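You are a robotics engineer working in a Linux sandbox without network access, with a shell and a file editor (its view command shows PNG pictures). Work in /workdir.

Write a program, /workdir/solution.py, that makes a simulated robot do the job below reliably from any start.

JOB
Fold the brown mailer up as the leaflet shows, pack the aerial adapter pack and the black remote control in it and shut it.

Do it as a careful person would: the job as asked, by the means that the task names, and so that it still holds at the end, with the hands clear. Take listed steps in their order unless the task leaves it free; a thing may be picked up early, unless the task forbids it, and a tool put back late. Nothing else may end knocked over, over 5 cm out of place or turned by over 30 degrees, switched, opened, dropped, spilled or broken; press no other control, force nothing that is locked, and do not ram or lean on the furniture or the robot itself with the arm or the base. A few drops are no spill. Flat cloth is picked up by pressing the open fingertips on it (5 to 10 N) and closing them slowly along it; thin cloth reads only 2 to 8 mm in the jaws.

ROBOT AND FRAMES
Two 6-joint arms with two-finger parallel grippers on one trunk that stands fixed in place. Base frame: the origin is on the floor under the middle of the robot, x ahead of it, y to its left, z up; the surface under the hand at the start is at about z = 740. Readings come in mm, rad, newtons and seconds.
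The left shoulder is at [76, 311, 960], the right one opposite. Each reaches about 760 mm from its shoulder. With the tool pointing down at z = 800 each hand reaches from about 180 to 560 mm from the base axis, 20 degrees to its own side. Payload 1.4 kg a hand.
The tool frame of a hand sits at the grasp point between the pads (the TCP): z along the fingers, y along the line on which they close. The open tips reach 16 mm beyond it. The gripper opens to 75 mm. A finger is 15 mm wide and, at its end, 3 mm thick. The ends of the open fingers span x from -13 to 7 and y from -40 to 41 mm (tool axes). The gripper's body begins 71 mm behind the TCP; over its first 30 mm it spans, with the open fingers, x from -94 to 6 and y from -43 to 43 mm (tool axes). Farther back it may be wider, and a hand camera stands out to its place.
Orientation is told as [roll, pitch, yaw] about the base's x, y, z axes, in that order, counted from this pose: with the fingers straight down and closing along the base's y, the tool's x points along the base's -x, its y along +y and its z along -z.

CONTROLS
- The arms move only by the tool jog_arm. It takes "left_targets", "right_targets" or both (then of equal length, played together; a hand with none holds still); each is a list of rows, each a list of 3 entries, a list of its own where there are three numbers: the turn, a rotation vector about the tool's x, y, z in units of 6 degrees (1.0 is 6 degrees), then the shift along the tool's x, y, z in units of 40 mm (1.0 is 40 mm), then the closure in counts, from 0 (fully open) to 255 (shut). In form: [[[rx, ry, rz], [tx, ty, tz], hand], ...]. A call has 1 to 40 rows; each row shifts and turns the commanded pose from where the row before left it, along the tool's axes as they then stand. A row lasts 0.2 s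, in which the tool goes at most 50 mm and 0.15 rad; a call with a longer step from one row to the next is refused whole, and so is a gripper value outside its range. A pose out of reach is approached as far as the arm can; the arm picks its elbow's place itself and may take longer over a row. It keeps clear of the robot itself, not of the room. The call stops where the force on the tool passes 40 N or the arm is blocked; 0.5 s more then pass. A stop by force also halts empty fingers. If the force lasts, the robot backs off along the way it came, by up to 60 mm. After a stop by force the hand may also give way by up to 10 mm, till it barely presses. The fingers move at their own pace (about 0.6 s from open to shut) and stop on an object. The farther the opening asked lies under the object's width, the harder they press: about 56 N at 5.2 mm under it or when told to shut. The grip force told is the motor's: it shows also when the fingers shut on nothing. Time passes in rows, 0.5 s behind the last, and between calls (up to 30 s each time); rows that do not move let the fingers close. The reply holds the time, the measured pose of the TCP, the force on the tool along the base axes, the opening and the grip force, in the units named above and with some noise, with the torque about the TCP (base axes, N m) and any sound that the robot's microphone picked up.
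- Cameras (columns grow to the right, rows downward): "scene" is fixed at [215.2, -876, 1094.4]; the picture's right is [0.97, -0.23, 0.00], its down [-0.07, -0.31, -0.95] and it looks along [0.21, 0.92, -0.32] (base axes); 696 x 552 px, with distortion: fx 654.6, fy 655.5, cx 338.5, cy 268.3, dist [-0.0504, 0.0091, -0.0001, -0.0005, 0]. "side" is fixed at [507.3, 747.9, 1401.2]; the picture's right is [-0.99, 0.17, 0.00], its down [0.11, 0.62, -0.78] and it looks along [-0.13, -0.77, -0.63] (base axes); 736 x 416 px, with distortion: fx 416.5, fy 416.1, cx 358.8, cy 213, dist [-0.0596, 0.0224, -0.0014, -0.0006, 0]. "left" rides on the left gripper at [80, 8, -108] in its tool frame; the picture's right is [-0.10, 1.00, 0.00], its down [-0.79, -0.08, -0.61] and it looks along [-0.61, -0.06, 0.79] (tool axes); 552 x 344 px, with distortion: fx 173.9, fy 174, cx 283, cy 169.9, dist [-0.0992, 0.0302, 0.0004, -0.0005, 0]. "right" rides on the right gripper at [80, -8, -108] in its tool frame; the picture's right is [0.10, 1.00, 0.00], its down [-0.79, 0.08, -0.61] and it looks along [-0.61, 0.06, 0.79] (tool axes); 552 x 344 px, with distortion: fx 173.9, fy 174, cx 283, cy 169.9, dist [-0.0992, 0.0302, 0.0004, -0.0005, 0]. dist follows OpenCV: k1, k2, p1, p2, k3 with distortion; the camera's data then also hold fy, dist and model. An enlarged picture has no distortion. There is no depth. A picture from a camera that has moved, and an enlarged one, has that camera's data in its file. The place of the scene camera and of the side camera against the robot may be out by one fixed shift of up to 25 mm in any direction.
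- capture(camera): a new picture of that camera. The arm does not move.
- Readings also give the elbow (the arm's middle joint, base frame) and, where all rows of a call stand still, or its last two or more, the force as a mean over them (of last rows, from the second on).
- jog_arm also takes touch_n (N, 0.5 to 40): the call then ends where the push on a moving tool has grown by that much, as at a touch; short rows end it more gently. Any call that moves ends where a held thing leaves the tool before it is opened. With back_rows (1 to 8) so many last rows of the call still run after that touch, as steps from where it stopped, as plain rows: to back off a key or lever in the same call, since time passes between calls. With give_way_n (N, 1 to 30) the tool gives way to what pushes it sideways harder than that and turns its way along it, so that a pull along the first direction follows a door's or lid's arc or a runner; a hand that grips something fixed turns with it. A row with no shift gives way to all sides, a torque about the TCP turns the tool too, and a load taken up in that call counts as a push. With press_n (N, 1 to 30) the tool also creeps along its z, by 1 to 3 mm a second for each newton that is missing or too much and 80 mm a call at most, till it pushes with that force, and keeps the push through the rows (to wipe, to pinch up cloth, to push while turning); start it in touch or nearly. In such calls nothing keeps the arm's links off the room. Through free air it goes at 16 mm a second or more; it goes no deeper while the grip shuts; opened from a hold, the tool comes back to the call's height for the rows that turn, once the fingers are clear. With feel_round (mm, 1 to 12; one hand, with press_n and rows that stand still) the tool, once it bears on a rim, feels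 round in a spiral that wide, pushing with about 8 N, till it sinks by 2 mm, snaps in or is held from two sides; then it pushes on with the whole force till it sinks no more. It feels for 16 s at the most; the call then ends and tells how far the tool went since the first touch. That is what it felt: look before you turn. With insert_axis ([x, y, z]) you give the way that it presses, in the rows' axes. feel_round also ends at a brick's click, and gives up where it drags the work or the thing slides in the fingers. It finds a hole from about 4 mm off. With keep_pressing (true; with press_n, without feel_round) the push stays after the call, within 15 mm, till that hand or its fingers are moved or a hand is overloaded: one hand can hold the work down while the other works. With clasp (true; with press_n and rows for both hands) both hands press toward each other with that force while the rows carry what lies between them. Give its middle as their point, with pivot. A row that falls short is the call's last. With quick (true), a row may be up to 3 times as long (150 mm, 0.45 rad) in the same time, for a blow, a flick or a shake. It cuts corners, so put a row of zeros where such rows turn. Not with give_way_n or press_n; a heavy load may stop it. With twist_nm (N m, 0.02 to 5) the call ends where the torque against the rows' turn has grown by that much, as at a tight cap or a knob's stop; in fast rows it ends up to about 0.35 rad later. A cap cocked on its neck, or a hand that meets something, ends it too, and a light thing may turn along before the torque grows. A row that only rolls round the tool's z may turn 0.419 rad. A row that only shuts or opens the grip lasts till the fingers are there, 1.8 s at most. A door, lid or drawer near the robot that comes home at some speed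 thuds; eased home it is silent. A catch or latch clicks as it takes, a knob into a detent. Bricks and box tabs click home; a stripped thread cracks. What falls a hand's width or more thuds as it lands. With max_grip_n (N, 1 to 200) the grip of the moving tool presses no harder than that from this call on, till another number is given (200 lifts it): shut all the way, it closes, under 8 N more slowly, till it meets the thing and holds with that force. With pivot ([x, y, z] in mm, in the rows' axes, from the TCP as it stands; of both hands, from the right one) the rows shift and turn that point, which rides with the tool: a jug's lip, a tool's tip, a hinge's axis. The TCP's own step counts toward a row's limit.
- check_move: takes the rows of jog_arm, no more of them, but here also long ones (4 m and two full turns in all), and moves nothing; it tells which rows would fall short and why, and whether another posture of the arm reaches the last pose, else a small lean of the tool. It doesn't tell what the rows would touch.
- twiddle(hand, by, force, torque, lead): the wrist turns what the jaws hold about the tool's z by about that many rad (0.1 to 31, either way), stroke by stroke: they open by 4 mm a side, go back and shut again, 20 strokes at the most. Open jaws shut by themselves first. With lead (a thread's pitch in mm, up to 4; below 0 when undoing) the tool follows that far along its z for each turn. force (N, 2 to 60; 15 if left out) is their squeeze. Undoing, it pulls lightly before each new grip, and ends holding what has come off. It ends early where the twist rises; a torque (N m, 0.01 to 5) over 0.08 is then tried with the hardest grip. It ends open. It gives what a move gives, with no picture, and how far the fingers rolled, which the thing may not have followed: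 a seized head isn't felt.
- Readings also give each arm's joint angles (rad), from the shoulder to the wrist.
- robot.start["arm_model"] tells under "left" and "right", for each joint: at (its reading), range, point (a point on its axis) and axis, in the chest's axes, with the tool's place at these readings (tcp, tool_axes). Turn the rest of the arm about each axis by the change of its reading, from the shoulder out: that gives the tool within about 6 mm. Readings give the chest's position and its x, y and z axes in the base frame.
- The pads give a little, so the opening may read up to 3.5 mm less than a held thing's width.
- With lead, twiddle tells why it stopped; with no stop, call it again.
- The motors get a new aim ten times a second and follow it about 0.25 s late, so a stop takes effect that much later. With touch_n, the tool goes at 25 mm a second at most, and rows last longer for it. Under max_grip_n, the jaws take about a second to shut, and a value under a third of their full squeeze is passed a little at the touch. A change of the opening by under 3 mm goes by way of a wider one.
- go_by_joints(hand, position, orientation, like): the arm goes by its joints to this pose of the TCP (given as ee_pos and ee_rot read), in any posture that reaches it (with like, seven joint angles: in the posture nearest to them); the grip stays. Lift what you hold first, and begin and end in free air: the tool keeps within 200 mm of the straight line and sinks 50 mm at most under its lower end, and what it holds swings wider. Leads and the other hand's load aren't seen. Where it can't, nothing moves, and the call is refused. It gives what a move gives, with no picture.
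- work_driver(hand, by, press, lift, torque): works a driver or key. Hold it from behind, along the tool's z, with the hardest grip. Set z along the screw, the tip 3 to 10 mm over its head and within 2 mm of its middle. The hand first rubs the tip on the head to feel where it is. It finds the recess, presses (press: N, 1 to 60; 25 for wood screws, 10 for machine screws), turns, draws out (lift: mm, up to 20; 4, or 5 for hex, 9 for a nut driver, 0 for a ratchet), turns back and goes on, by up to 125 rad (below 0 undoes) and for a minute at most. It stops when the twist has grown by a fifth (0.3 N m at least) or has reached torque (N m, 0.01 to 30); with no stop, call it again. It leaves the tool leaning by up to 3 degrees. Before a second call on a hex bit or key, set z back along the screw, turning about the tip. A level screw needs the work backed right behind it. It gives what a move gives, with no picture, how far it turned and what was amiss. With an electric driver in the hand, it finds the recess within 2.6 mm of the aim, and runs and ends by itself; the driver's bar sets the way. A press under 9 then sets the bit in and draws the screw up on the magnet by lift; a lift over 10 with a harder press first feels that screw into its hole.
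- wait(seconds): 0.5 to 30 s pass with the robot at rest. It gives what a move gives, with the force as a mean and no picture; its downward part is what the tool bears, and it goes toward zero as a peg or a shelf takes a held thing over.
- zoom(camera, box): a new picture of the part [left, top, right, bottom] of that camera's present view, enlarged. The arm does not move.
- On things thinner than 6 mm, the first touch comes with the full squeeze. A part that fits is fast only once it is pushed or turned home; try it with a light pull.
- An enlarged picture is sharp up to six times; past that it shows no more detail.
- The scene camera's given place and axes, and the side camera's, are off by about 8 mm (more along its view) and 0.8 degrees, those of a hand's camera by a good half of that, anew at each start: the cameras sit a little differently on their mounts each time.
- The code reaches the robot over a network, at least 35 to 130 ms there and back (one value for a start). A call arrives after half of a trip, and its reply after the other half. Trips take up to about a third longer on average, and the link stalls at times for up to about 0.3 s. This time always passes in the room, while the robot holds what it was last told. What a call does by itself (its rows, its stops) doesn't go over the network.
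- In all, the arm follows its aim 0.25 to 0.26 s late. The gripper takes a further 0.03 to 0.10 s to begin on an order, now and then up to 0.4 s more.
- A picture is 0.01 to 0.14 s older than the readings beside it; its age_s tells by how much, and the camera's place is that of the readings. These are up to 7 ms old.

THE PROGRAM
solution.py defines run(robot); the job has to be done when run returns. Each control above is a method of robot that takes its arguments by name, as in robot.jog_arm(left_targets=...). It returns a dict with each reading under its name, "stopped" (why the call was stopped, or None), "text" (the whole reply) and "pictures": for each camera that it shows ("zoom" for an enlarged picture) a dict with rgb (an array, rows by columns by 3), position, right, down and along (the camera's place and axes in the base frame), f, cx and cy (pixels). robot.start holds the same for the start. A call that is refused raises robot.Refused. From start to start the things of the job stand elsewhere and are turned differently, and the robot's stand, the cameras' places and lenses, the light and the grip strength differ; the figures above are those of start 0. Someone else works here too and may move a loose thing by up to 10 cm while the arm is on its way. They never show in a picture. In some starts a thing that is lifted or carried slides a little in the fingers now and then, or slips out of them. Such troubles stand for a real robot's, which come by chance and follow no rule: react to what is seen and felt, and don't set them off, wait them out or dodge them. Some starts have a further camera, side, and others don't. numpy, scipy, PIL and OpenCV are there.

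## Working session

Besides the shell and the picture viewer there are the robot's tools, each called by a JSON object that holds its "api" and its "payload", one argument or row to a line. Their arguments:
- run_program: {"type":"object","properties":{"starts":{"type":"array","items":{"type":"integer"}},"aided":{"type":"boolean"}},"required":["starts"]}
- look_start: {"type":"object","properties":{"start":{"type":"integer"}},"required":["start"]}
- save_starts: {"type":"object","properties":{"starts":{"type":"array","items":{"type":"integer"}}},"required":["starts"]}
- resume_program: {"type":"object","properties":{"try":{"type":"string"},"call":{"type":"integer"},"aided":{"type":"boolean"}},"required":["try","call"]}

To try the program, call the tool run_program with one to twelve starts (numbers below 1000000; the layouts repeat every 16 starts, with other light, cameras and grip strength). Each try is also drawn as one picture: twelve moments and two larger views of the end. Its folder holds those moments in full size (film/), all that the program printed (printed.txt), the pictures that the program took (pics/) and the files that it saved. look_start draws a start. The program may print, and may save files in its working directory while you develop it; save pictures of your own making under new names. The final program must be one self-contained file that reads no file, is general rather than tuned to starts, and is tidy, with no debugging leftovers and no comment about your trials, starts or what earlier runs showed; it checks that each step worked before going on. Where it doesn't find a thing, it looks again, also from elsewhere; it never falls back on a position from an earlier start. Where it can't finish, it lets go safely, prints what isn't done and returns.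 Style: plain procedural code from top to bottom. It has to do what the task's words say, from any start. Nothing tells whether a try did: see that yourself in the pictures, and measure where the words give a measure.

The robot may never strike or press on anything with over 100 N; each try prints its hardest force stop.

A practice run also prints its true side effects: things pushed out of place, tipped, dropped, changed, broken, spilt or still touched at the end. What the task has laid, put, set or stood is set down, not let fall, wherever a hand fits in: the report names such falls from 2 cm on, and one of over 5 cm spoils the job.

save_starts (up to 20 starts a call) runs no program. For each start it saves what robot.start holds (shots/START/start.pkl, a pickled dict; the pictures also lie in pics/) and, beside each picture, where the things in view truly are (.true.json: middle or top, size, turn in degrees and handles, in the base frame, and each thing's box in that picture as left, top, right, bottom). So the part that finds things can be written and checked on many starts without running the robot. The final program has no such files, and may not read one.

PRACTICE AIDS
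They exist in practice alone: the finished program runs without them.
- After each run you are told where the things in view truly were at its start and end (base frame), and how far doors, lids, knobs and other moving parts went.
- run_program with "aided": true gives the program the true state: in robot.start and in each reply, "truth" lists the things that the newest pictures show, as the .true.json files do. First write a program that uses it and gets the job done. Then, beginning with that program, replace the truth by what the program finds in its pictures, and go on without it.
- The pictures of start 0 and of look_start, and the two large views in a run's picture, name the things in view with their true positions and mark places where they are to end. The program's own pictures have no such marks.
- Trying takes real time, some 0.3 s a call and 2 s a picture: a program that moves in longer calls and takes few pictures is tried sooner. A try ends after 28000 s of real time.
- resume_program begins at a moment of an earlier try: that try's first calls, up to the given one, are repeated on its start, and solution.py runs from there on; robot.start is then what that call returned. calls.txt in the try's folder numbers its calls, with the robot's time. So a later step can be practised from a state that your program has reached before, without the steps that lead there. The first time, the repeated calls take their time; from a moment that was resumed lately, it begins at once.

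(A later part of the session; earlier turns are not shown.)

```bash
cd /workdir && cat src/b_motion.py src/d_steps.py src/g_shut.py
```

```text
# ---------------------------------------------------------------- moving
# Poses are true ones unless they are called aims: an aim is what the arm has to be told, and would read.


class Trouble(Exception):
    """A step did not work and the job cannot go on."""


S = {}


def begin(robot):
    S.clear()
    S.update(robot=robot, last=robot.start, aim={}, grip={}, chain={}, error={}, usual={}, q={},
             loaded=None, clicks=0, angles={}, sightings=[], places=[], things={})
    for hand in HANDS:
        S["chain"][hand] = arm_chain(robot.start, hand)
        S["aim"][hand] = read_pose(robot.start, hand)
        S["q"][hand] = read_joints(robot.start, hand)
        S["grip"][hand] = 0
        S["error"][hand] = np.zeros(15)
        S["usual"][hand] = inverse(S["chain"][hand], own_side(hand, 350, 150, 800), S["q"][hand])[0]


def true_pose(hand, q, e):
    """The tool's pose at the joint readings q. The errors e: joints, camera mount, the arm's stand."""
    return frame(p=e[12:15]) @ forward(S["chain"][hand], q + e[:6])[0]


def where(hand):
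    q = read_joints(S["last"], hand)
    return true_pose(hand, q, S["error"][hand]) @ inv(forward(S["chain"][hand], q)[0]) @ read_pose(S["last"], hand)


def fingertip(hand):
    return apply(where(hand), (0, 0, 16))


def aimed(hand):
    q = inverse(S["chain"][hand], S["aim"][hand], S["q"][hand], limited=False)[0]
    return true_pose(hand, q, S["error"][hand])


def joints_for(hand, T, q):
    """The joint readings near q at which the tool stands at T, and by how much (mm) they miss it."""
    e = S["error"][hand]
    q, miss = inverse(S["chain"][hand], frame(p=-e[12:15]) @ T, q + e[:6], limited=False)
    return q - e[:6], miss


def within_range(hand, q):
    low, high = S["chain"][hand]["range"].T
    return np.clip(q, low + 0.02, high - 0.02)


def room_from_body(T):
    """How much nearer to the robot the tool could be before its camera or its palm met the base."""
    camera, palm = apply(T, (88, 0, -120)), apply(T, [(x, y, -80) for x in (-94, 6) for y in (-43, 43)])
    return min(camera[0] - 183 + 2 * max(0, camera[2] - 875), (palm[:, 0] - 165 + 2 * np.maximum(0, palm[:, 2] - 900)).min())


def aims_for(hand, poses):
    q, out = S["q"][hand], []
    for T in poses:
        q, miss = joints_for(hand, T, q)
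        if miss + 40 * np.abs(q - within_range(hand, q)).max() > 3:
            raise Trouble(f"the {hand} hand does not reach {np.round(T[:3, 3])}")
        aim = forward(S["chain"][hand], within_range(hand, q))[0]
        out.append(frame(p=(max(0, -room_from_body(aim)), 0, 0)) @ aim)
    return out


STIFFNESS = vec(70, 70, 56, 9.2, 9.5, 9.2) * 1000


def pressing(hand, T, force, point=(0, 0, 16), most=0.15):
    """The pose to ask of the soft arm so that it stands at T and exerts this force (N) with a point of the tool.
    No large joint is asked to give way by more than `most` (rad): the arm would count as blocked."""
    q = joints_for(hand, T, S["q"][hand])[0]
    P, points, axes = forward(S["chain"][hand], q)
    give = np.cross(axes, apply(P, point) - points) @ np.asarray(force, float) / STIFFNESS
    return true_pose(hand, q + give * most / max(most, np.abs(give[:3]).max()), S["error"][hand])


def counts(opening):
    return int(np.clip(round(255 * (1 - opening / 75.0)), 0, 255))


def row_between(A, B, grip):
    D = inv(A) @ B
    return [(rotvec(D[:3, :3]) / np.radians(6)).tolist(), (D[:3, 3] / 40).tolist(), int(grip)]


def pieces(A, B, mm, rad):
    d, a = gap(A, B)
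    return max(1, int(np.ceil(max(d / mm, a / rad))))


def keep(reply):
    S["last"] = reply
    S["clicks"] += str(reply.get("heard")).count("click")
    S["q"] = {hand: read_joints(reply, hand) for hand in HANDS}
    return reply


def stay(hand):
    """A stop leaves the arm's aim unknown, so this sets it to where the arm stands."""
    position, orientation, joints = (list(S["last"][hand + k]) for k in ("_ee_pos", "_ee_rot", "_joint angles"))
    S["aim"][hand] = read_pose(S["last"], hand)
    with suppress(S["robot"].Refused):
        keep(S["robot"].go_by_joints(hand=hand, position=position, orientation=orientation, like=joints))


def send(aims, grips=None, jolts=1, **options):
    """Plays equally long lists of aims (one a row) on one hand or both. Returns why it ended early, or None.
    A stop slackens both arms, so a hand that only holds takes up its aim again. Both hands go on where it was only
    card giving way between the jaws, and after as many other stops as `jolts` allows."""
    n, done, grips = len(next(iter(aims.values()))), 0, grips or {}
    while done < n:
        before, rows = dict(S["aim"]), {hand + "_targets": [] for hand in aims}
        for i in range(done, min(n, done + 40)):
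            for hand, poses in aims.items():
                S["grip"][hand] = grips[hand][min(i, len(grips[hand]) - 1)] if hand in grips else S["grip"][hand]
                rows[hand + "_targets"].append(row_between(S["aim"][hand], poses[i], S["grip"][hand]))
                S["aim"][hand] = poses[i]
        reply = keep(S["robot"].jog_arm(**rows, **options))
        why = reply["stopped"]
        for hand in HANDS:
            short = [v for k, v in reply.items() if k.startswith(hand + " hand out of reach")]
            if reply["stopped"] or short:
                stay(hand)
                why = why or short[0]
        if not why:
            done += 40
            continue
        say("   stop:", why[:110], "clicks", S["clicks"])
        jolts -= "held thing left" not in why
        slack = not S["loaded"] and jolts >= 0 and re.search(r"stopped in row (\d+)", why)
        wanted = {hand: before[hand] for hand in HANDS if hand not in aims}
        if slack:
            done += int(slack[1])
            wanted.update({hand: aims[hand][min(done, n) - 1] for hand in aims})
            S["grip"].update({hand: grips[hand][min(done, len(grips[hand])) - 1] for hand in grips})
        m = max([pieces(S["aim"][hand], T, 15, 0.1) for hand, T in wanted.items()], default=0)
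        back = {hand: [blend(S["aim"][hand], T, (j + 1) / m) for j in range(m)] for hand, T in wanted.items()}
        again = m > (not slack) and send(back, jolts=0)
        if again or not slack:
            return again or why
    return None


def move(paths, mm=40.0, rad=0.13, opening=None, rest=0, **options):
    """Takes hands through lists of poses on straight lines, at `mm` a row, in step with each other.
    An opening is one number, or one for each pose."""
    at = {hand: aimed(hand) for hand in paths}
    poses, grips = {hand: [] for hand in paths}, {hand: [] for hand in opening or {}}
    for i in range(max(len(p) for p in paths.values())):
        to = {hand: p[min(i, len(p) - 1)] for hand, p in paths.items()}
        n = max(pieces(at[hand], to[hand], mm, rad) for hand in paths)
        for hand in paths:
            poses[hand] += [blend(at[hand], to[hand], (j + 1) / n) for j in range(n)]
        for hand in grips:
            span = [opening[hand]] * 2 if np.isscalar(opening[hand]) else (opening[hand][max(i - 1, 0)], opening[hand][i])
            grips[hand] += [counts(x) for x in np.linspace(*span, n + 1)[:-1]]
        at = to
    return send({hand: aims_for(hand, poses[hand] + rest * poses[hand][-1:]) for hand in paths}, grips, **options)


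def jaws(hand, opening, rows=2, **options):
    """Opens or shuts a hand that stands still. Returns the opening that it reads then."""
    send({hand: rows * [S["aim"][hand]]}, {hand: [counts(opening)]}, **options)
    return S["last"][hand + "_width"]


def tool(p, yaw=0.0, lean=0.0, toward=0.0):
    """A tool pose: fin toward `yaw`, the fingers leaning by `lean` so that they point toward `toward`."""
    t = np.radians(toward)
    return frame(rot(np.radians(lean) * vec(np.sin(t), -np.cos(t), 0)) @ rot_z(yaw) @ DOWN, p)


def own_side(hand, x, out, z, yaw=0.0, lean=0.0, toward=90.0):
    """A pose on the hand's own side; its angles count from straight ahead toward the other hand."""
    s = SIDE[hand]
    return tool((x, s * out, z), -s * yaw, lean, -s * toward)


def raised(T, mm):
    return frame(p=(0, 0, mm)) @ T


def must(why):
    if why:
        raise Trouble(f"a move was cut short: {why}")


def reaches(hand, T):
    """Whether the hand gets to T with room to spare, in its joints and from the robot's body."""
    chain, q = S["chain"][hand], S["usual"][hand]
    usual = forward(chain, q)[0]
    for t in (0.3, 0.6, 1.0):
        q, miss = joints_for(hand, blend(usual, T, t), q)
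    room = np.abs(q - chain["range"].mean(1)) < np.ptp(chain["range"], axis=1) / 2 - 0.15
    return miss < 1 and room.all() and room_from_body(T) > 10 and forward(chain, q)[1][4, 0] > 195

# ---------------------------------------------------------------- finding and placing the blank

BLANK_MIDDLE = vec(0, 45, 0)
SURVEY = [(300, 330, 970, 0), (400, 170, 970, 0), (410, 135, 940, 90)]
GAUGING = [(330, 150, 820, 90), (380, 130, 810, 0, 60), (400, 110, 800, 0, 25, 0), (380, 110, 800, 90, 45)]


def both_look(*pose, opening=75):
    must(move({hand: [own_side(hand, *pose)] for hand in HANDS}, opening={hand: opening for hand in HANDS}, rest=1))
    return [look(hand) for hand in HANDS]


def find_blank(pics):
    B, match = spot_blank(pics)
    S["places"].append(vec(*B[:2, 3], yaw_of(B)))
    if match < 0.35 or not sight_blank(pics):
        raise Trouble("the flat mailer was not found")


def follow_blank():
    """Finds the flat blank again, near its last place or else anywhere."""
    pics = both_look(350, 140, 900)
    B = search_mailer(pics, S["box"], {}, {})[0]
    S["places"].append(vec(*B[:2, 3], yaw_of(B)))
    if not sight_blank(pics):
        find_blank(pics + both_look(*SURVEY[0]))


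def survey():
    """Finds the blank and gauges the arms on its outline. That counts only if it has lain still meanwhile."""
    for _ in range(3):
        S.update(sightings=[], places=[], error={hand: np.zeros(15) for hand in HANDS})
        pics = [pic for pose in SURVEY for pic in both_look(*pose)]
        find_blank(pics)
        for pose in GAUGING:
            sight_blank(both_look(*pose))
        follow_blank()
        mm, rad = gap(S["box"], flat_at(*S["places"][0])); say("survey", len(S["sightings"]), round(mm, 1), round(rad, 3), np.sqrt(np.mean(S["dbg"] ** 2)).round(2))
        if mm < 7 and rad < 0.04:
            break
    for pic in pics:
        pic["pose"] = camera_at(pic, S["error"][pic["hand"]])
    return pics


def leaflet_foot(pics):
    """How far ahead the leaflet's stand begins."""
    votes = []
    for pic in pics:
        light, warmth = (from_above(pic, pic[k], 0) for k in ("light", "warmth"))
        bare = (np.abs(warmth) < 0.08) & (np.abs(MAP[..., 0] - 470) < 130) & (np.abs(MAP[..., 1]) < 400)
        if bare.sum() > 200:
            votes.append(np.maximum(light / np.median(light[bare]) - 1.18, warmth - 0.25).clip(-0.1, 0.1))
    blank = on_blank((MAP - S["box"][:2, 3]) @ S["box"][:2, :2]).astype(np.uint8)
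    printed = (mean_vote(votes) > 0) & (MAP[..., 0] > 560) & (np.abs(MAP[..., 1]) < 200) & (cv2.dilate(blank, np.ones((7, 7))) == 0)
    parts = cv2.connectedComponentsWithStats(printed.astype(np.uint8))[2][1:]
    return min([MAP[top, 0, 0] for _, top, width, _, _ in parts if width * MAP_STEP > 80], default=620.0)


def drag_path(A, B, far):
    """Places for the blank from A to B on which it stays short of x = far."""
    far = max(far, apply(A, BLANK_EDGE)[:, 0].max())
    path = []
    for t in np.linspace(0, 1, 25):
        T = blend(A @ frame(p=BLANK_MIDDLE), B @ frame(p=BLANK_MIDDLE), t) @ frame(p=-BLANK_MIDDLE)
        T[0, 3] -= max(0, apply(T, BLANK_EDGE)[:, 0].max() - far)
        path.append(T)
    return path


def drag_spots(hand, path, far):
    """The points of the blank that the hand can follow along the path."""
    grid = np.stack(np.meshgrid(np.arange(-210, 211, 15.0), np.arange(-105, 271, 15.0)), -1).reshape(-1, 2)
    ring = 16 * np.array([(np.cos(a), np.sin(a)) for a in np.arange(8) * np.pi / 4])
    grid = grid[on_blank(grid[:, None] + ring).all(1)]
    grid = np.c_[grid, np.zeros(len(grid))]
    x, y, _ = np.array([apply(T, grid) for T in path]).transpose(2, 0, 1)
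    reach = np.hypot(x - 76, y - 311 * SIDE[hand])
    return grid[((x > 285) & (reach > 230) & (reach < 450) & (x < far - 70)).all(0)]


def drag_plan(goal, far):
    """A path toward the goal, and the points by which the hands lead the blank along it: two, as far apart as can be.
    Where both hands don't get to the blank, the nearer one draws it closer by its middle."""
    path = drag_path(S["box"], goal, far)
    while len(path) > 2:
        left, right = (drag_spots(hand, path, far) for hand in HANDS)
        apart = np.min([apply(T, left)[:, None, 1] - apply(T, right)[:, 1] for T in path], 0)
        if apart.size and apart.max() > 125:
            i, j = np.unravel_index(apart.argmax(), apart.shape)
            return path, {"left": left[i], "right": right[j]}
        path = path[:-2]
    middle = apply(S["box"], BLANK_MIDDLE)
    path = [frame(p=t * (apply(goal, BLANK_MIDDLE) - middle)) @ S["box"] for t in np.linspace(0, 0.6, 13)]
    hand = HANDS[int(middle[1] < 0)]
    spots = drag_spots(hand, path, far)
    if not len(spots):
        raise Trouble("the flat mailer lies out of reach")
    return path, {hand: spots[np.linalg.norm(spots - BLANK_MIDDLE, axis=1).argmin()]}


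def drag_pass(path, grips):
    def tips(T, hand):
        x, y, z = apply(T, grips[hand])
        return own_side(hand, x, SIDE[hand] * y, z + CARD, 0, 20) @ frame(p=(0, 0, -16))

    def poses(hand):
        track = np.array([apply(T, grips[hand]) for T in path])
        way = np.gradient(track, axis=0) * len(track)
        pull = 0.55 * way / np.maximum(12, np.linalg.norm(way, axis=1))[:, None] - (0, 0, 1)
        first, last = tips(path[0], hand), tips(path[-1], hand)
        return ([raised(first, 10), first, pressing(hand, first, (0, 0, -13))]
                + [pressing(hand, tips(T, hand), 13 * f) for T, f in zip(path, pull)][::2]
                + [pressing(hand, last, 13 * pull[-1]), last, raised(last, 30)])
    ready = {hand: [raised(tips(path[0], hand), 50) if hand in grips else own_side(hand, 330, 300, 960)] for hand in HANDS}
    must(move(ready, opening={hand: 0 for hand in HANDS}))
    if move({hand: poses(hand) for hand in grips}, mm=14, jolts=0):
        must(move({hand: [raised(where(hand), 40)] for hand in grips}, mm=20))


def drag_blank(goal, far):
    """Slides the flat blank to its working place under the fingertips."""
    for _ in range(7):
        follow_blank(); note("blank", goal)
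        d, a = gap(S["box"], goal)
        if d < 16 and a < 0.1:
            return
        path, grips = drag_plan(goal, far)
        drag_pass(path, grips)
        S["box"] = path[-1]; note(f"dragged {len(path)}")
    raise Trouble("the flat mailer could not be slid into place")


def relocate(doubts=None):
    """Looks at the mailer from both sides and fits its place anew. Of the angles listed for a crease in `doubts`,
    it finds the right one. Returns the angles of the creases, and the pictures."""
    pics = both_look(385, 215, 925, opening=0)
    B, angles = search_mailer(pics, S["box"], S["angles"], doubts or {})
    B, angles, share = fit_mailer(pics, B, angles, list(angles)); seen(pics, B, angles, share, doubts)
    if share < 0.45:
        pics += both_look(*SURVEY[0], opening=0)
        B, angles = search_mailer(pics, S["box"], S["angles"], doubts or {})
        B, angles, share = fit_mailer(pics, B, angles, list(angles)); seen(pics, B, angles, share, doubts)
    if share < 0.35:
        raise Trouble("the mailer was not found again")
    S["box"] = B
    return angles, pics

# ---------------------------------------------------------------- shutting

LID_HINGE = (56.5, 64.4)
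LID_LENGTH = 109.6


def on_tuck(u, lid, tuck, r, off):
    """The point r from the tuck flap's crease and `off` outside it."""
    a, b = np.radians((lid, lid + tuck))
    crease = LID_HINGE + LID_LENGTH * vec(-np.sin(a), np.cos(a))
    return vec(u, *(crease + r * vec(-np.sin(b), np.cos(b)) + off * vec(np.cos(b), np.sin(b))))


def pitched(T, point, angle):
    """The pose T turned toward the front wall, about a line along u through a point of the mailer's frame."""
    return S["box"] @ turn_about(vec(*point), vec(1, 0, 0), np.radians(angle)) @ inv(S["box"]) @ T


def wing_grip(u=50, v=0, w=137, lid=0):
    """The hand's pose at the lid's side edge, with the middle of its fingertips v behind the lid's plane."""
    return pitched(tip((u, LID_HINGE[0] + v, w), 0, 55, 180), (0, *LID_HINGE), lid)


def hold_lid(hand):
    """Pinches the lid over its flat wing."""
    S["flip"] = -SIDE[hand]
    pinch(hand, [wing_grip(215, -10, 160), wing_grip(160, -8, 125), wing_grip(57, -6, 125)], 60)
    must(move({hand: [wing_grip(57, 0, 125)]}, mm=10)); note("lid held")


def fold_wing(hand):
    """Turns the wing in by a pinch, then squeezes it flat against the lid and keeps hold of both."""
    def turned(a, back=0):
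        u, v = rot_z(-a)[:2, 0] * 26
        return tip((82 + u, LID_HINGE[0] + v, 122), 180 - a, 48, 180 - a) @ frame(p=(0, 0, -back))
    S["flip"] = -SIDE[hand]
    must(move({hand: [tip((200, 20, 170), 120, 45, 180), turned(0, 70), turned(0)]}, opening={hand: 55}, mm=25))
    if jaws(hand, 0, 4) < 1:
        raise Trouble("a wing of the lid could not be gripped")
    must(move({hand: [turned(a) for a in range(0, 126, 25)]}, rest=2)); note("wing turned")
    must(move({hand: [turned(a) for a in (100, 75)]}))
    jaws(hand, 40)
    around = [turned(75, 70), tip((190, 0, 170), 90, 45, 170), tip((190, 40, 150), 20, 50, 180), wing_grip(150, 5)]
    must(move({hand: around}, opening={hand: [40, 40, 70, 70]}, mm=30)); note("wing free")
    must(move({hand: [wing_grip(82, 3), wing_grip(45, 3)]}, mm=12)); note("swept")
    if jaws(hand, 0, 6) < 4:
        raise Trouble("a wing of the lid did not fold in")
    must(move({hand: [wing_grip()]}, mm=12)); note("wing squeezed")


def leave_wing(hand):
    """Opens away from the lid, so that the wing springs free, and draws out sideways."""
    S["flip"] = -SIDE[hand]
    path = [wing_grip(), wing_grip(58, -27), wing_grip(150, -27), wing_grip(190, -15, 150)]
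    must(move({hand: path}, mm=14, opening={hand: [0, 70, 70, 70]})); note("left wing")


def tuck_in(folder, holder):
    """One hand leads the lid down; the other creases the tuck flap and keeps it in till it is behind the front wall."""
    def led(lid, u=50, v=-2, w=135):
        S["flip"] = -1
        T = wing_grip(u, v, w, lid)
        S["flip"] = 1
        return T

    def given(lid):
        """How far the holder, and the mailer with it, stands off its place."""
        _, dv, dw = S["box"][:3, :3].T @ (fingertip(holder) - apply(led(lid), (0, 0, 16)))
        return frame(p=S["box"][:3, :3] @ (0, dv + dw * min(np.tan(np.radians(lid)), 1), 0))

    def at(lid, tuck, r, off=2):
        p = on_tuck(5, lid, tuck, r, off)
        return pitched(tip(p, 180, 25, 180), p, np.clip(lid + tuck - 135, 0, 28))

    def push(was, lid, tuck, aim, r, newtons):
        T = given(was) @ at(lid, aim, r)
        force = S["box"][:3, :3] @ rot((np.radians(lid + min(tuck + 6, 108)), 0, 0)) @ (0, -newtons, 0)
        braced = pressing(holder, led(lid), -0.6 * force, apply(inv(led(lid)) @ T, (0, 0, 16)))
        must(move({folder: [pressing(folder, T, force)], holder: [pressing(holder, braced, (0, 0, -4))]}, mm=8, rad=0.08))
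        _, v, w = apply(inv(given(lid) @ S["box"]), fingertip(folder)) - on_tuck(0, lid, 0, 0, 0)
        tuck = np.degrees(np.arctan2(-v, w)) % 360 - lid; note(f"lid {lid} tuck {tuck:.0f} r {np.hypot(v, w):.0f} {newtons:.1f}")
        return tuck
    S["box"] = flat_at(450, 25, -90)
    must(move({holder: [pressing(holder, led(a), (0, 0, -4)) for a in np.linspace(8, 46, 5)]}, mm=8, rad=0.08)); note("leaned")
    over = [tip((200, -20, 170), yaw, 45, 180) for yaw in (0, 90, 180)] + [tip((120, -45, 200), 180, 30, 180)]
    must(move({folder: over + [given(46) @ at(46, 0, 38, 25)]}, opening={folder: 0})); note("above tuck")
    tuck, newtons = 0, 5
    for _ in range(16):
        aim = min(tuck + 12, 120)
        tuck = push(46, 46, tuck, aim, 38, newtons)
        if tuck > 112:
            break
        newtons = min(newtons + np.clip((aim - tuck) / 8, -0.7, 1), 8)
    for was, lid, r in ((46, 53, 38), (53, 60, 36), (60, 66, 32), (66, 70, 28)):
        push(was, lid, 108, 120, r, newtons + 0.5)
    off = [given(70) @ T for T in (at(66, 105, 26), at(66, 85, 24, 6), at(62, 60, 30, 18))]
    must(move({folder: off, holder: [pressing(holder, led(71), (0, 0, -6))]}, mm=10)); note("off tuck")
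    top = given(70) @ tip(on_tuck(10, 70, 180, 24, -2), 180, 25, 180)
    must(move({folder: [raised(top, 25), top, pushing(folder, top, (0, 0, -7))]}, mm=12)); note("on top")
    jaws(holder, S["last"][holder + "_width"] + 5); note("opened")
    must(move({holder: [led(69, 100, 3, 145), led(66, 170, 20, 170)]}, mm=10)); note("out")


def press_lid(hand):
    """Presses the lid down till it lies level with the walls."""
    u, v, _ = apply(inv(S["box"]), fingertip(hand))
    for newtons in (3, 4.5, 6, 8, 10):
        must(move({hand: [pushing(hand, tip((u, v - 4, 66), 180, 25, 180), (0, 0, -newtons))]}, mm=6)); note(f"pressed {newtons}")
        if fingertip(hand)[2] < TABLE + 66:
            break
    must(move({hand: [raised(where(hand), 90)]}, mm=12)); note("shut")
```

```bash
cd /workdir && cat src/a_geom.py w/dev.py w/final.py
```

```text
import re
from contextlib import suppress
from itertools import product

import numpy as np
import cv2
from scipy.spatial.transform import Rotation

# ---------------------------------------------------------------- frames

HANDS = ("left", "right")
SIDE = {"left": 1, "right": -1}
OTHER = {"left": "right", "right": "left"}
TABLE = 740.0
DOWN = np.diag([-1.0, 1.0, -1.0])


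def vec(*a):
    return np.array(a, float)


def unit(v):
    v = np.asarray(v, float)
    return v / np.linalg.norm(v)


def rot(rv):
    return cv2.Rodrigues(np.asarray(rv, float))[0]


def rotvec(R):
    return Rotation.from_matrix(R).as_rotvec()


def rot_z(deg):
    return rot([0, 0, np.radians(deg)])


def frame(R=np.eye(3), p=(0, 0, 0)):
    T = np.eye(4)
    T[:3, :3] = R
    T[:3, 3] = p
    return T


def inv(T):
    return frame(T[:3, :3].T, -T[:3, :3].T @ T[:3, 3])


def apply(T, P):
    return np.asarray(P, float) @ T[:3, :3].T + T[:3, 3]


def turn_about(point, axis, rad):
    R = rot(np.asarray(axis, float) * rad)
    return frame(R, point - R @ point)


def twist(x):
    return frame(rot(x[3:6]), x[:3])


def blend(A, B, t):
    R = A[:3, :3] @ rot(t * rotvec(A[:3, :3].T @ B[:3, :3]))
    return frame(R, A[:3, 3] + t * (B[:3, 3] - A[:3, 3]))


def gap(A, B):
    return np.linalg.norm(A[:3, 3] - B[:3, 3]), np.linalg.norm(rotvec(A[:3, :3].T @ B[:3, :3]))


def yaw_of(T):
    return np.degrees(np.arctan2(T[1, 0], T[0, 0]))


def wrap(deg):
    return (deg + 180.0) % 360.0 - 180.0


# ---------------------------------------------------------------- the mailer
# Its frame: u along the floor's long side, v from the front wall to the lid, w up from the table.

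CARD = 3.0


def mirrored(half):
    return half + [(-u, v) for u, v in half[::-1]]


def make_panels():
    """name: (parent, a point on the crease, the crease's axis, outline in the flat blank)"""
    notch = [(11.2, -119.4), (9.7, -113.8), (5.6, -109.7), (0.1, -108.4)]
    tuck = [(77.2, 229), (77.2, 263.5), (75.2, 272.4), (70.3, 279.2), (63.3, 283.7), (55, 285.3)]
    panels = {
        "floor": (None, None, None, mirrored([(93.3, -56.5), (93.3, 56.5)])),
        "front": ("floor", (0, -56.5), (-1, 0), mirrored([(90.2, -56.5), (90.2, -119.4)] + notch)),
        "back": ("floor", (0, 56.5), (1, 0), mirrored([(90.2, 56.5), (90.2, 119.4)])),
        "lid": ("back", (0, 119.4), (1, 0), mirrored([(82, 119.4), (82, 229)])),
        "tuck": ("lid", (0, 229), (1, 0), mirrored(tuck)),
    }
    ear = [(90.2, 59.8), (138.7, 59.8), (142.3, 63.6), (142.3, 101.6), (117.7, 115.3), (90.2, 117.2)]
    outer = [(93.3, 56.3), (99.3, 57.8), (156.3, 57.8)]
    inner = [(163.2, 53.6), (223.5, 50.7), (223.5, 40.6), (226.5, 38.6), (226.5, 20.8), (223.5, 18.8)]
    wing = [(82, 122), (90.2, 123.2), (100, 127.4), (109.2, 134.2), (117.8, 143), (135.2, 168.2),
            (135.2, 203), (82, 222)]
    for s, tag in ((1, "+"), (-1, "-")):
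        def side(points):
            return [(s * u, v) for u, v in points]

        def both(points):
            return side(points + [(u, -v) for u, v in points[::-1]])
        axis = (0, -s)
        panels["front ear" + tag] = ("front", (s * 90.0, 0), axis, side([(u, -v) for u, v in ear]))
        panels["back ear" + tag] = ("back", (s * 90.0, 0), axis, side(ear))
        panels["outer" + tag] = ("floor", (s * 93.3, 0), axis, both(outer))
        panels["top" + tag] = ("outer" + tag, (s * 156.3, 0), axis, both([(156.3, 53.8), (163.2, 53.6)]))
        panels["inner" + tag] = ("top" + tag, (s * 163.2, 0), axis, both(inner))
        panels["wing" + tag] = ("lid", (s * 82.0, 0), axis, side(wing))
    return panels


PANELS = make_panels()
SLOTS = [[(s * 84.6, t * 18.0), (s * 89.2, t * 18.0), (s * 89.2, t * 41.7), (s * 84.6, t * 41.7)]
         for s in (1, -1) for t in (1, -1)]


def panel_frames(angles):
    """Where each panel is, in the mailer's frame, with the creases at these angles (degrees)."""
    out = {}
    for name, (parent, point, axis, _) in PANELS.items():
        if parent is None:
            out[name] = np.eye(4)
        else:
            hinge = turn_about(vec(*point, CARD / 2), vec(*axis, 0), np.radians(angles.get(name, 0.0)))
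            out[name] = out[parent] @ hinge
    return out


# ---------------------------------------------------------------- the arms

JOINTS = [0, 1, 3, 4, 5, 6]


def arm_chain(start, hand):
    m = start["arm_model"][hand]
    chest = vec(*start["chest position"])
    return {"at": np.array(m["at"])[JOINTS], "range": np.array(m["range"])[JOINTS],
            "point": np.array(m["point"])[JOINTS] + chest,
            "axis": np.array([unit(m["axis"][j]) for j in JOINTS]),
            "tool": frame(Rotation.from_matrix(np.array(m["tool_axes"]).T).as_matrix(), m["tcp"] + chest)}


def forward(chain, q):
    """The tool's pose, and the joints' points and axes, at the joint angles q."""
    T = np.eye(4)
    points, axes = [], []
    for j in range(6):
        points.append(T[:3, :3] @ chain["point"][j] + T[:3, 3])
        axes.append(T[:3, :3] @ chain["axis"][j])
        T = T @ turn_about(chain["point"][j], chain["axis"][j], q[j] - chain["at"][j])
    return T @ chain["tool"], np.array(points), np.array(axes)


def inverse(chain, goal, q, limited=True):
    """Joint angles near q for the pose, and by how much (mm) they miss it."""
    q = np.array(q, float)
    for _ in range(60):
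        T, points, axes = forward(chain, q)
        e = np.r_[goal[:3, 3] - T[:3, 3], 200 * rotvec(goal[:3, :3] @ T[:3, :3].T)]
        if np.linalg.norm(e) < 0.02:
            break
        J = np.vstack([np.cross(axes, T[:3, 3] - points).T, 200 * axes.T])
        step = np.linalg.solve(J.T @ J + 20 * np.eye(6), J.T @ e)
        q += step * min(1.0, 0.4 / np.abs(step).max())
        if limited:
            q = np.clip(q, chain["range"][:, 0], chain["range"][:, 1])
    return q, np.linalg.norm(e)


def read_pose(reply, hand):
    R = Rotation.from_euler("xyz", reply[hand + "_ee_rot"]).as_matrix() @ DOWN
    return frame(R, reply[hand + "_ee_pos"])


def read_joints(reply, hand):
    return np.array(reply[hand + "_joint angles"])[JOINTS]

# ---- dev helpers
import pickle, time, os
np.set_printoptions(precision=1, suppress=True, linewidth=200)
SHORT={'front wall':'front','back wall':'back','lid':'lid','tuck flap':'tuck'}
for a_,b_ in (('right','+'),('left','-')):
    SHORT.update({a_+' front ear':'front ear'+b_,a_+' back ear':'back ear'+b_,a_+' outer wall':'outer'+b_,a_+' wall top':'top'+b_,a_+' inner wall':'inner'+b_,a_+' lid wing':'wing'+b_})
def t_angles(r=None):
    r=r or S['last']
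    return {SHORT[t['name'][13:]]:t['now'] for t in r.get('truth',[]) if 'now' in t}
def t_box(r=None):
    r=r or S['last']
    for t in r.get('truth',[]):
        if t['name']=='brown mailer': return frame(rot_z(t['yaw']),[t['centre'][0],t['centre'][1],740]),t
    return None,None
def snap(cam="scene",r=190,c=(0,20,40)):
    p=S['robot'].start['pictures'].get(cam) or pickle.load(open('/workdir/shots/%d/start.pkl'%(int(os.getcwd().split('start')[-1])%16 if 'start' in os.getcwd() else 15),'rb'))['pictures'][cam]
    x=project(p,apply(inv(camera_pose(p))@S['box'],[c]))[0]
    d=np.linalg.norm(apply(S['box'],c)-p['position']);k=r*p['f']/d
    H,W=p['rgb'].shape[:2]
    b=[int(max(0,x[0]-k)),int(max(0,x[1]-k*H/W)),int(min(W,x[0]+k)),int(min(H,x[1]+k*H/W))]
    return S['robot'].zoom(camera=cam,box=b)['pictures']['zoom']
class Counted:
    def __init__(s,robot,n=0): s.r=robot;s.n=n;s.start=robot.start;s.Refused=robot.Refused
    def __getattr__(s,k):
        def f(**a):
            s.n+=1
            return getattr(s.r,k)(**a)
        return f
def mark(name):
    pickle.dump(({k:v for k,v in S.items() if k!='robot'},S['robot'].n,S['robot'].start),open(f'mark_{name}.pkl','wb'))
    say(f'MARK {name} call {S["robot"].n}')
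def restore(robot,run,name,resync=False):
    import glob
    d,n,start=pickle.load(open(glob.glob(f'/workdir/runs/{run}*/mark_{name}.pkl')[0],'rb'))
    S.clear();S.update(d);S.setdefault('clicks',0);S['robot']=Counted(robot,n);S['robot'].start=start
    S['last']=robot.start if 'left_ee_pos' in robot.start else S['robot'].wait(seconds=0.5)
    if resync:
        for h in HANDS: S['aim'][h]=read_pose(S['last'],h);S['q'][h]=read_joints(S['last'],h)
    return S['robot']
LOG=[]
PREV={}
def note(t,want=None):
    r=S['last'];B=S['box'];o=f"{t} t={r['time_s']:.0f}"
    if r['stopped']:o+=' STOP '+str(r['stopped'])[:90]
    for k,v in r.items():
        if 'out of reach' in k or 'sound' in k or 'hear' in k: o+=f' [{k[:25]}: {v}]'
    for h in HANDS:
        w=inv(B)@where(h)
        if h in PREV and gap(PREV[h],where(h))[0]<2.5 and abs(PREV[h+'w']-r[h+'_width'])<1: continue
        PREV[h]=where(h);PREV[h+'w']=r[h+'_width']
        o+=f" {h[0].upper()}{np.round(apply(w,(0,0,16))).astype(int)}F{np.round(np.array(r[h+'_wrist_force'])@B[:3,:3]).astype(int)}w{r[h+'_width']:.0f}g{r[h+'_finger_force']:.0f}".replace('  ',' ').replace('[ ','[')
    b,t=t_box()
    if t:
        D=inv(B)@frame(p=S.get('delta',(0,0,0)))@b
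        o+=f" off{D[0,3]:.0f},{D[1,3]:.0f},{yaw_of(D):.0f},z{t['centre'][2]-741:.0f},t{t.get('tilt')} "+' '.join(f"{k.replace(' ear','E')}={v:.0f}" for k,v in sorted(t_angles().items()) if abs(v-PREV.get(k,0))>1.5);PREV.update({k:v for k,v in t_angles().items() if abs(v-PREV.get(k,0))>1.5})
    if want is not None: D=inv(want)@B;o+=f" vs wanted {D[0,3]:.0f},{D[1,3]:.0f},{yaw_of(D):.0f}"
    say(o)
def say(*a):
    with open('log.txt','a') as f: print(*a,file=f)
real_run=run
def failed(e):
    import traceback
    say('EXC',repr(e)[:200],[f'{f.name}:{f.line[:50]}' for f in traceback.extract_tb(e.__traceback__)[-3:] if f.name!='must'])
    try: note('fail');snap()
    except Exception: pass
def run(robot):
    try: main(robot)
    except Exception as e: failed(e)
    mark('end')
def close_up(hand,P,k=40):
    """zoom of the hand's camera on the base-frame point P"""
    if 'cam' not in S: S['cam']={}
    if hand not in S['cam']: S['cam'][hand]={a:b for a,b in look(hand).items() if a in('f','fy','cx','cy','dist','mount')}
    p=dict(S['cam'][hand],hand=hand,q=read_joints(S['last'],hand));x=project(p,apply(inv(camera_at(p,S['error'][hand])),[P]))[0]
    return S['robot'].zoom(camera=hand,box=[int(max(0,x[0]-k)),int(max(0,x[1]-k*.62)),int(min(552,x[0]+k)),int(min(344,x[1]+k*.62))])
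def brief(t,names,hand=None):
    r=S['last'];B=S['box'];a=t_angles();o=t+' '+' '.join(f"{n}={a.get(n,np.nan):.0f}" for n in names)
    if r['stopped']:o+=' STOP '+str(r['stopped'])[:60]
    for k,v in r.items():
        if 'out of reach' in k or 'sound' in k or 'hear' in k: o+=f' [{k[:25]}: {v}]'
    for h in ([hand] if hand else HANDS):
        o+=f" {h[0].upper()}{np.round(apply(inv(B)@where(h),(0,0,16))).astype(int)}F{np.round(np.array(r[h+'_wrist_force'])@B[:3,:3]).astype(int)}w{r[h+'_width']:.0f}"
    b,t=t_box()
    if t: D=inv(B)@b;o+=f" off{D[0,3]:.0f},{D[1,3]:.0f},{yaw_of(D):.0f},t{t.get('tilt')}"
    say(o)
def t_thing(name):
    for cam in ('side','scene'):
        for t in S['robot'].capture(camera=cam).get('truth',[]):
            if name in t['name']: return vec(*t['centre'][:2]),(t['yaw']+90*(t['size'][1]>t['size'][0])+90)%180-90,t
def absolute():
    for h in HANDS:
        A=S['aim'][h];q=np.array(S['last'][h+'_joint angles'])
        try: S['last']=S['robot'].go_by_joints(hand=h,position=A[:3,3].tolist(),orientation=Rotation.from_matrix(A[:3,:3]@DOWN).as_euler('xyz').tolist(),like=q.tolist())
        except Exception as e: say('absolute',h,str(e)[:200])
TRUTH={}
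def light_pic(p): return {k:v for k,v in p.items() if k not in('warmth','brown','light','votes','dbg')}
def look(hand):
    r=S["robot"].capture(camera=hand)
    for t in r.get('truth',[]): TRUTH[t['name']]=t
    return prepare(r["pictures"][hand], hand)
def dump(kind,label,pics,**k):
    S['nd']=S.get('nd',0)+1
    pickle.dump(dict(label=label,pics=[light_pic(p) for p in pics],truth=list(TRUTH.values()),box=S['box'],angles=dict(S['angles']),flip=S.get('flip'),S={a:S[a] for a in('chain','error','usual')},**k),open(f'd_{kind}_{S["nd"]:02d}_{label.replace(" ","_")}.pkl','wb'))
    TRUTH.clear()
USE_TRUTH=False
def seen(pics,B,angles,share,doubts):
    import inspect
    label=inspect.stack()[2].function
    r={'truth':list(TRUTH.values())};W=t_box(r)[0];a=t_angles(r);dump('box',label,pics,delta=S.get('delta'),doubts=doubts)
    o=' '.join(f"{k.replace(' ear','E')}={a.get(k,np.nan):.0f}>{v:.0f}" for k,v in angles.items() if k in (doubts or {}) or k in('back','lid'))
    if W is None: say('SEEN',label,f'at {B[0,3]:.0f},{B[1,3]:.0f},{yaw_of(B):.0f} sh{share:.2f}',o);return
    W=frame(p=S.get('delta',(0,0,0)))@W;D=inv(W)@B;P=inv(S['box'])@W
    say(f"SEEN {label} drift{P[0,3]:.0f},{P[1,3]:.0f},{yaw_of(P):.0f} at {W[0,3]:.0f},{W[1,3]:.0f},{yaw_of(W):.0f} err{D[0,3]:.0f},{D[1,3]:.0f},{yaw_of(D):.1f} sh{share:.2f}",o)
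def seen_thing(name,pics,near,label='hover',T=None):
    if label=='packed':
        D=None if T is None else inv(S['box'])@T;say('PACKED',name[:6],round(S['dbg'],2),None if T is None else f'{D[0,3]:.0f},{D[1,3]:.0f},{wrap(2*yaw_of(D)-180)/2:.0f}');return
    t=TRUTH.get(name);dump('thing',label,pics,name=name,near=near)
    if t is None: say('THING',label,name[:6],'no truth');return
    W=flat_at(*t['centre'][:2],t['yaw']+90*(t['size'][1]>t['size'][0]))
    if label!='hover':
        D=inv(frame(p=S.get('delta',(0,0,0))))@S['box'];D=inv(D)@W;say(f"THING {label} {name[:6]} at {D[0,3]:.0f},{D[1,3]:.0f},{wrap(2*yaw_of(D)-180)/2:.0f} z{t['centre'][2]-740:.0f} tilt{t['tilt']}");return
    T=spot_thing(pics,name,near);say('THING',name[:6],W[:2,3],round(S['dbg'],2),None if T is None else ((inv(W)@T)[:2,3].round(1),round(wrap(2*yaw_of(inv(W)@T))/2)))
def stage(name):
    b,t=t_box()
    if name=='placed' and t: S['delta']=(S['box'][:3,3]-b[:3,3])
    mark(name)
"""writes the final solution.py: src without dev hooks"""
import re,glob,ast,sys
HOOKS={'note','stage','seen','seen_thing','say','dump','failed'}
src=''.join(open(f).read() for f in sorted(glob.glob('/workdir/src/[a-y]_*.py')))
lines=src.split('\n');cuts=[]
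def is_hook(n):
    if isinstance(n,ast.Expr) and isinstance(n.value,ast.Call) and isinstance(n.value.func,ast.Name): return n.value.func.id in HOOKS
    if isinstance(n,ast.Assign) and isinstance(n.targets[0],ast.Subscript): return getattr(n.targets[0].slice,'value',None)=='dbg'
for n in ast.walk(ast.parse(src)):
    if is_hook(n): assert n.lineno==n.end_lineno;cuts.append((n.lineno-1,n.col_offset,n.end_col_offset))
for l,a,b in sorted(cuts,reverse=True):
    t=lines[l];t=(t[:a].rstrip().rstrip(';')+t[b:]) if t[:a].strip() else (t[:a]+t[b:].lstrip('; '))
    lines[l]=t if t.strip() else None
out='\n'.join(l for l in lines if l is not None)
out=re.sub(r'\n+# ----','\n\n\n# ----',out).rstrip()+'\n'
tree=ast.parse(out)
used={n.id for n in ast.walk(tree) if isinstance(n,ast.Name) and isinstance(n.ctx,ast.Load)}
top=[n.name for n in tree.body if isinstance(n,(ast.FunctionDef,ast.ClassDef))]+[t.id for n in tree.body if isinstance(n,ast.Assign) for t in ast.walk(n.targets[0]) if isinstance(t,ast.Name)]
print('unused',[t for t in top if t not in used and t!='run'],'twice',{t for t in top if top.count(t)>1})
import builtins
for f in tree.body:
    if isinstance(f,ast.FunctionDef):
        st={n.id for n in ast.walk(f) if isinstance(n,ast.Name) and isinstance(n.ctx,ast.Store)}|{a.arg for a in ast.walk(f) if isinstance(a,ast.arg)}|{n.name for n in ast.walk(f) if isinstance(n,(ast.FunctionDef,ast.ExceptHandler)) and n is not f}
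        ld={n.id for n in ast.walk(f) if isinstance(n,ast.Name) and isinstance(n.ctx,ast.Load)}
        u=st-ld-{'_',None};m=ld-st-set(top)-set(dir(builtins))-{'np','cv2','re','suppress','product','Rotation'}
        if u or m: print(f.name,'unused',u,'missing',m)
print('semicolons',[l.strip()[:50] for l in out.split('\n') if '; ' in l and '"""' not in l and not l.strip().startswith('#')])
print('long',sum(len(l)>125 for l in out.split('\n')),'lines',out.count('\n'))
open(sys.argv[1] if len(sys.argv)>1 else '/workdir/solution.py','w').write(out)
```

```bash
cd /workdir && python3 w/final.py && cp solution.py w/final_v2.py && python3 -m py_compile solution.py && echo ok
```

```text
unused [] twice set()
semicolons []
long 10 lines 1611
ok
```

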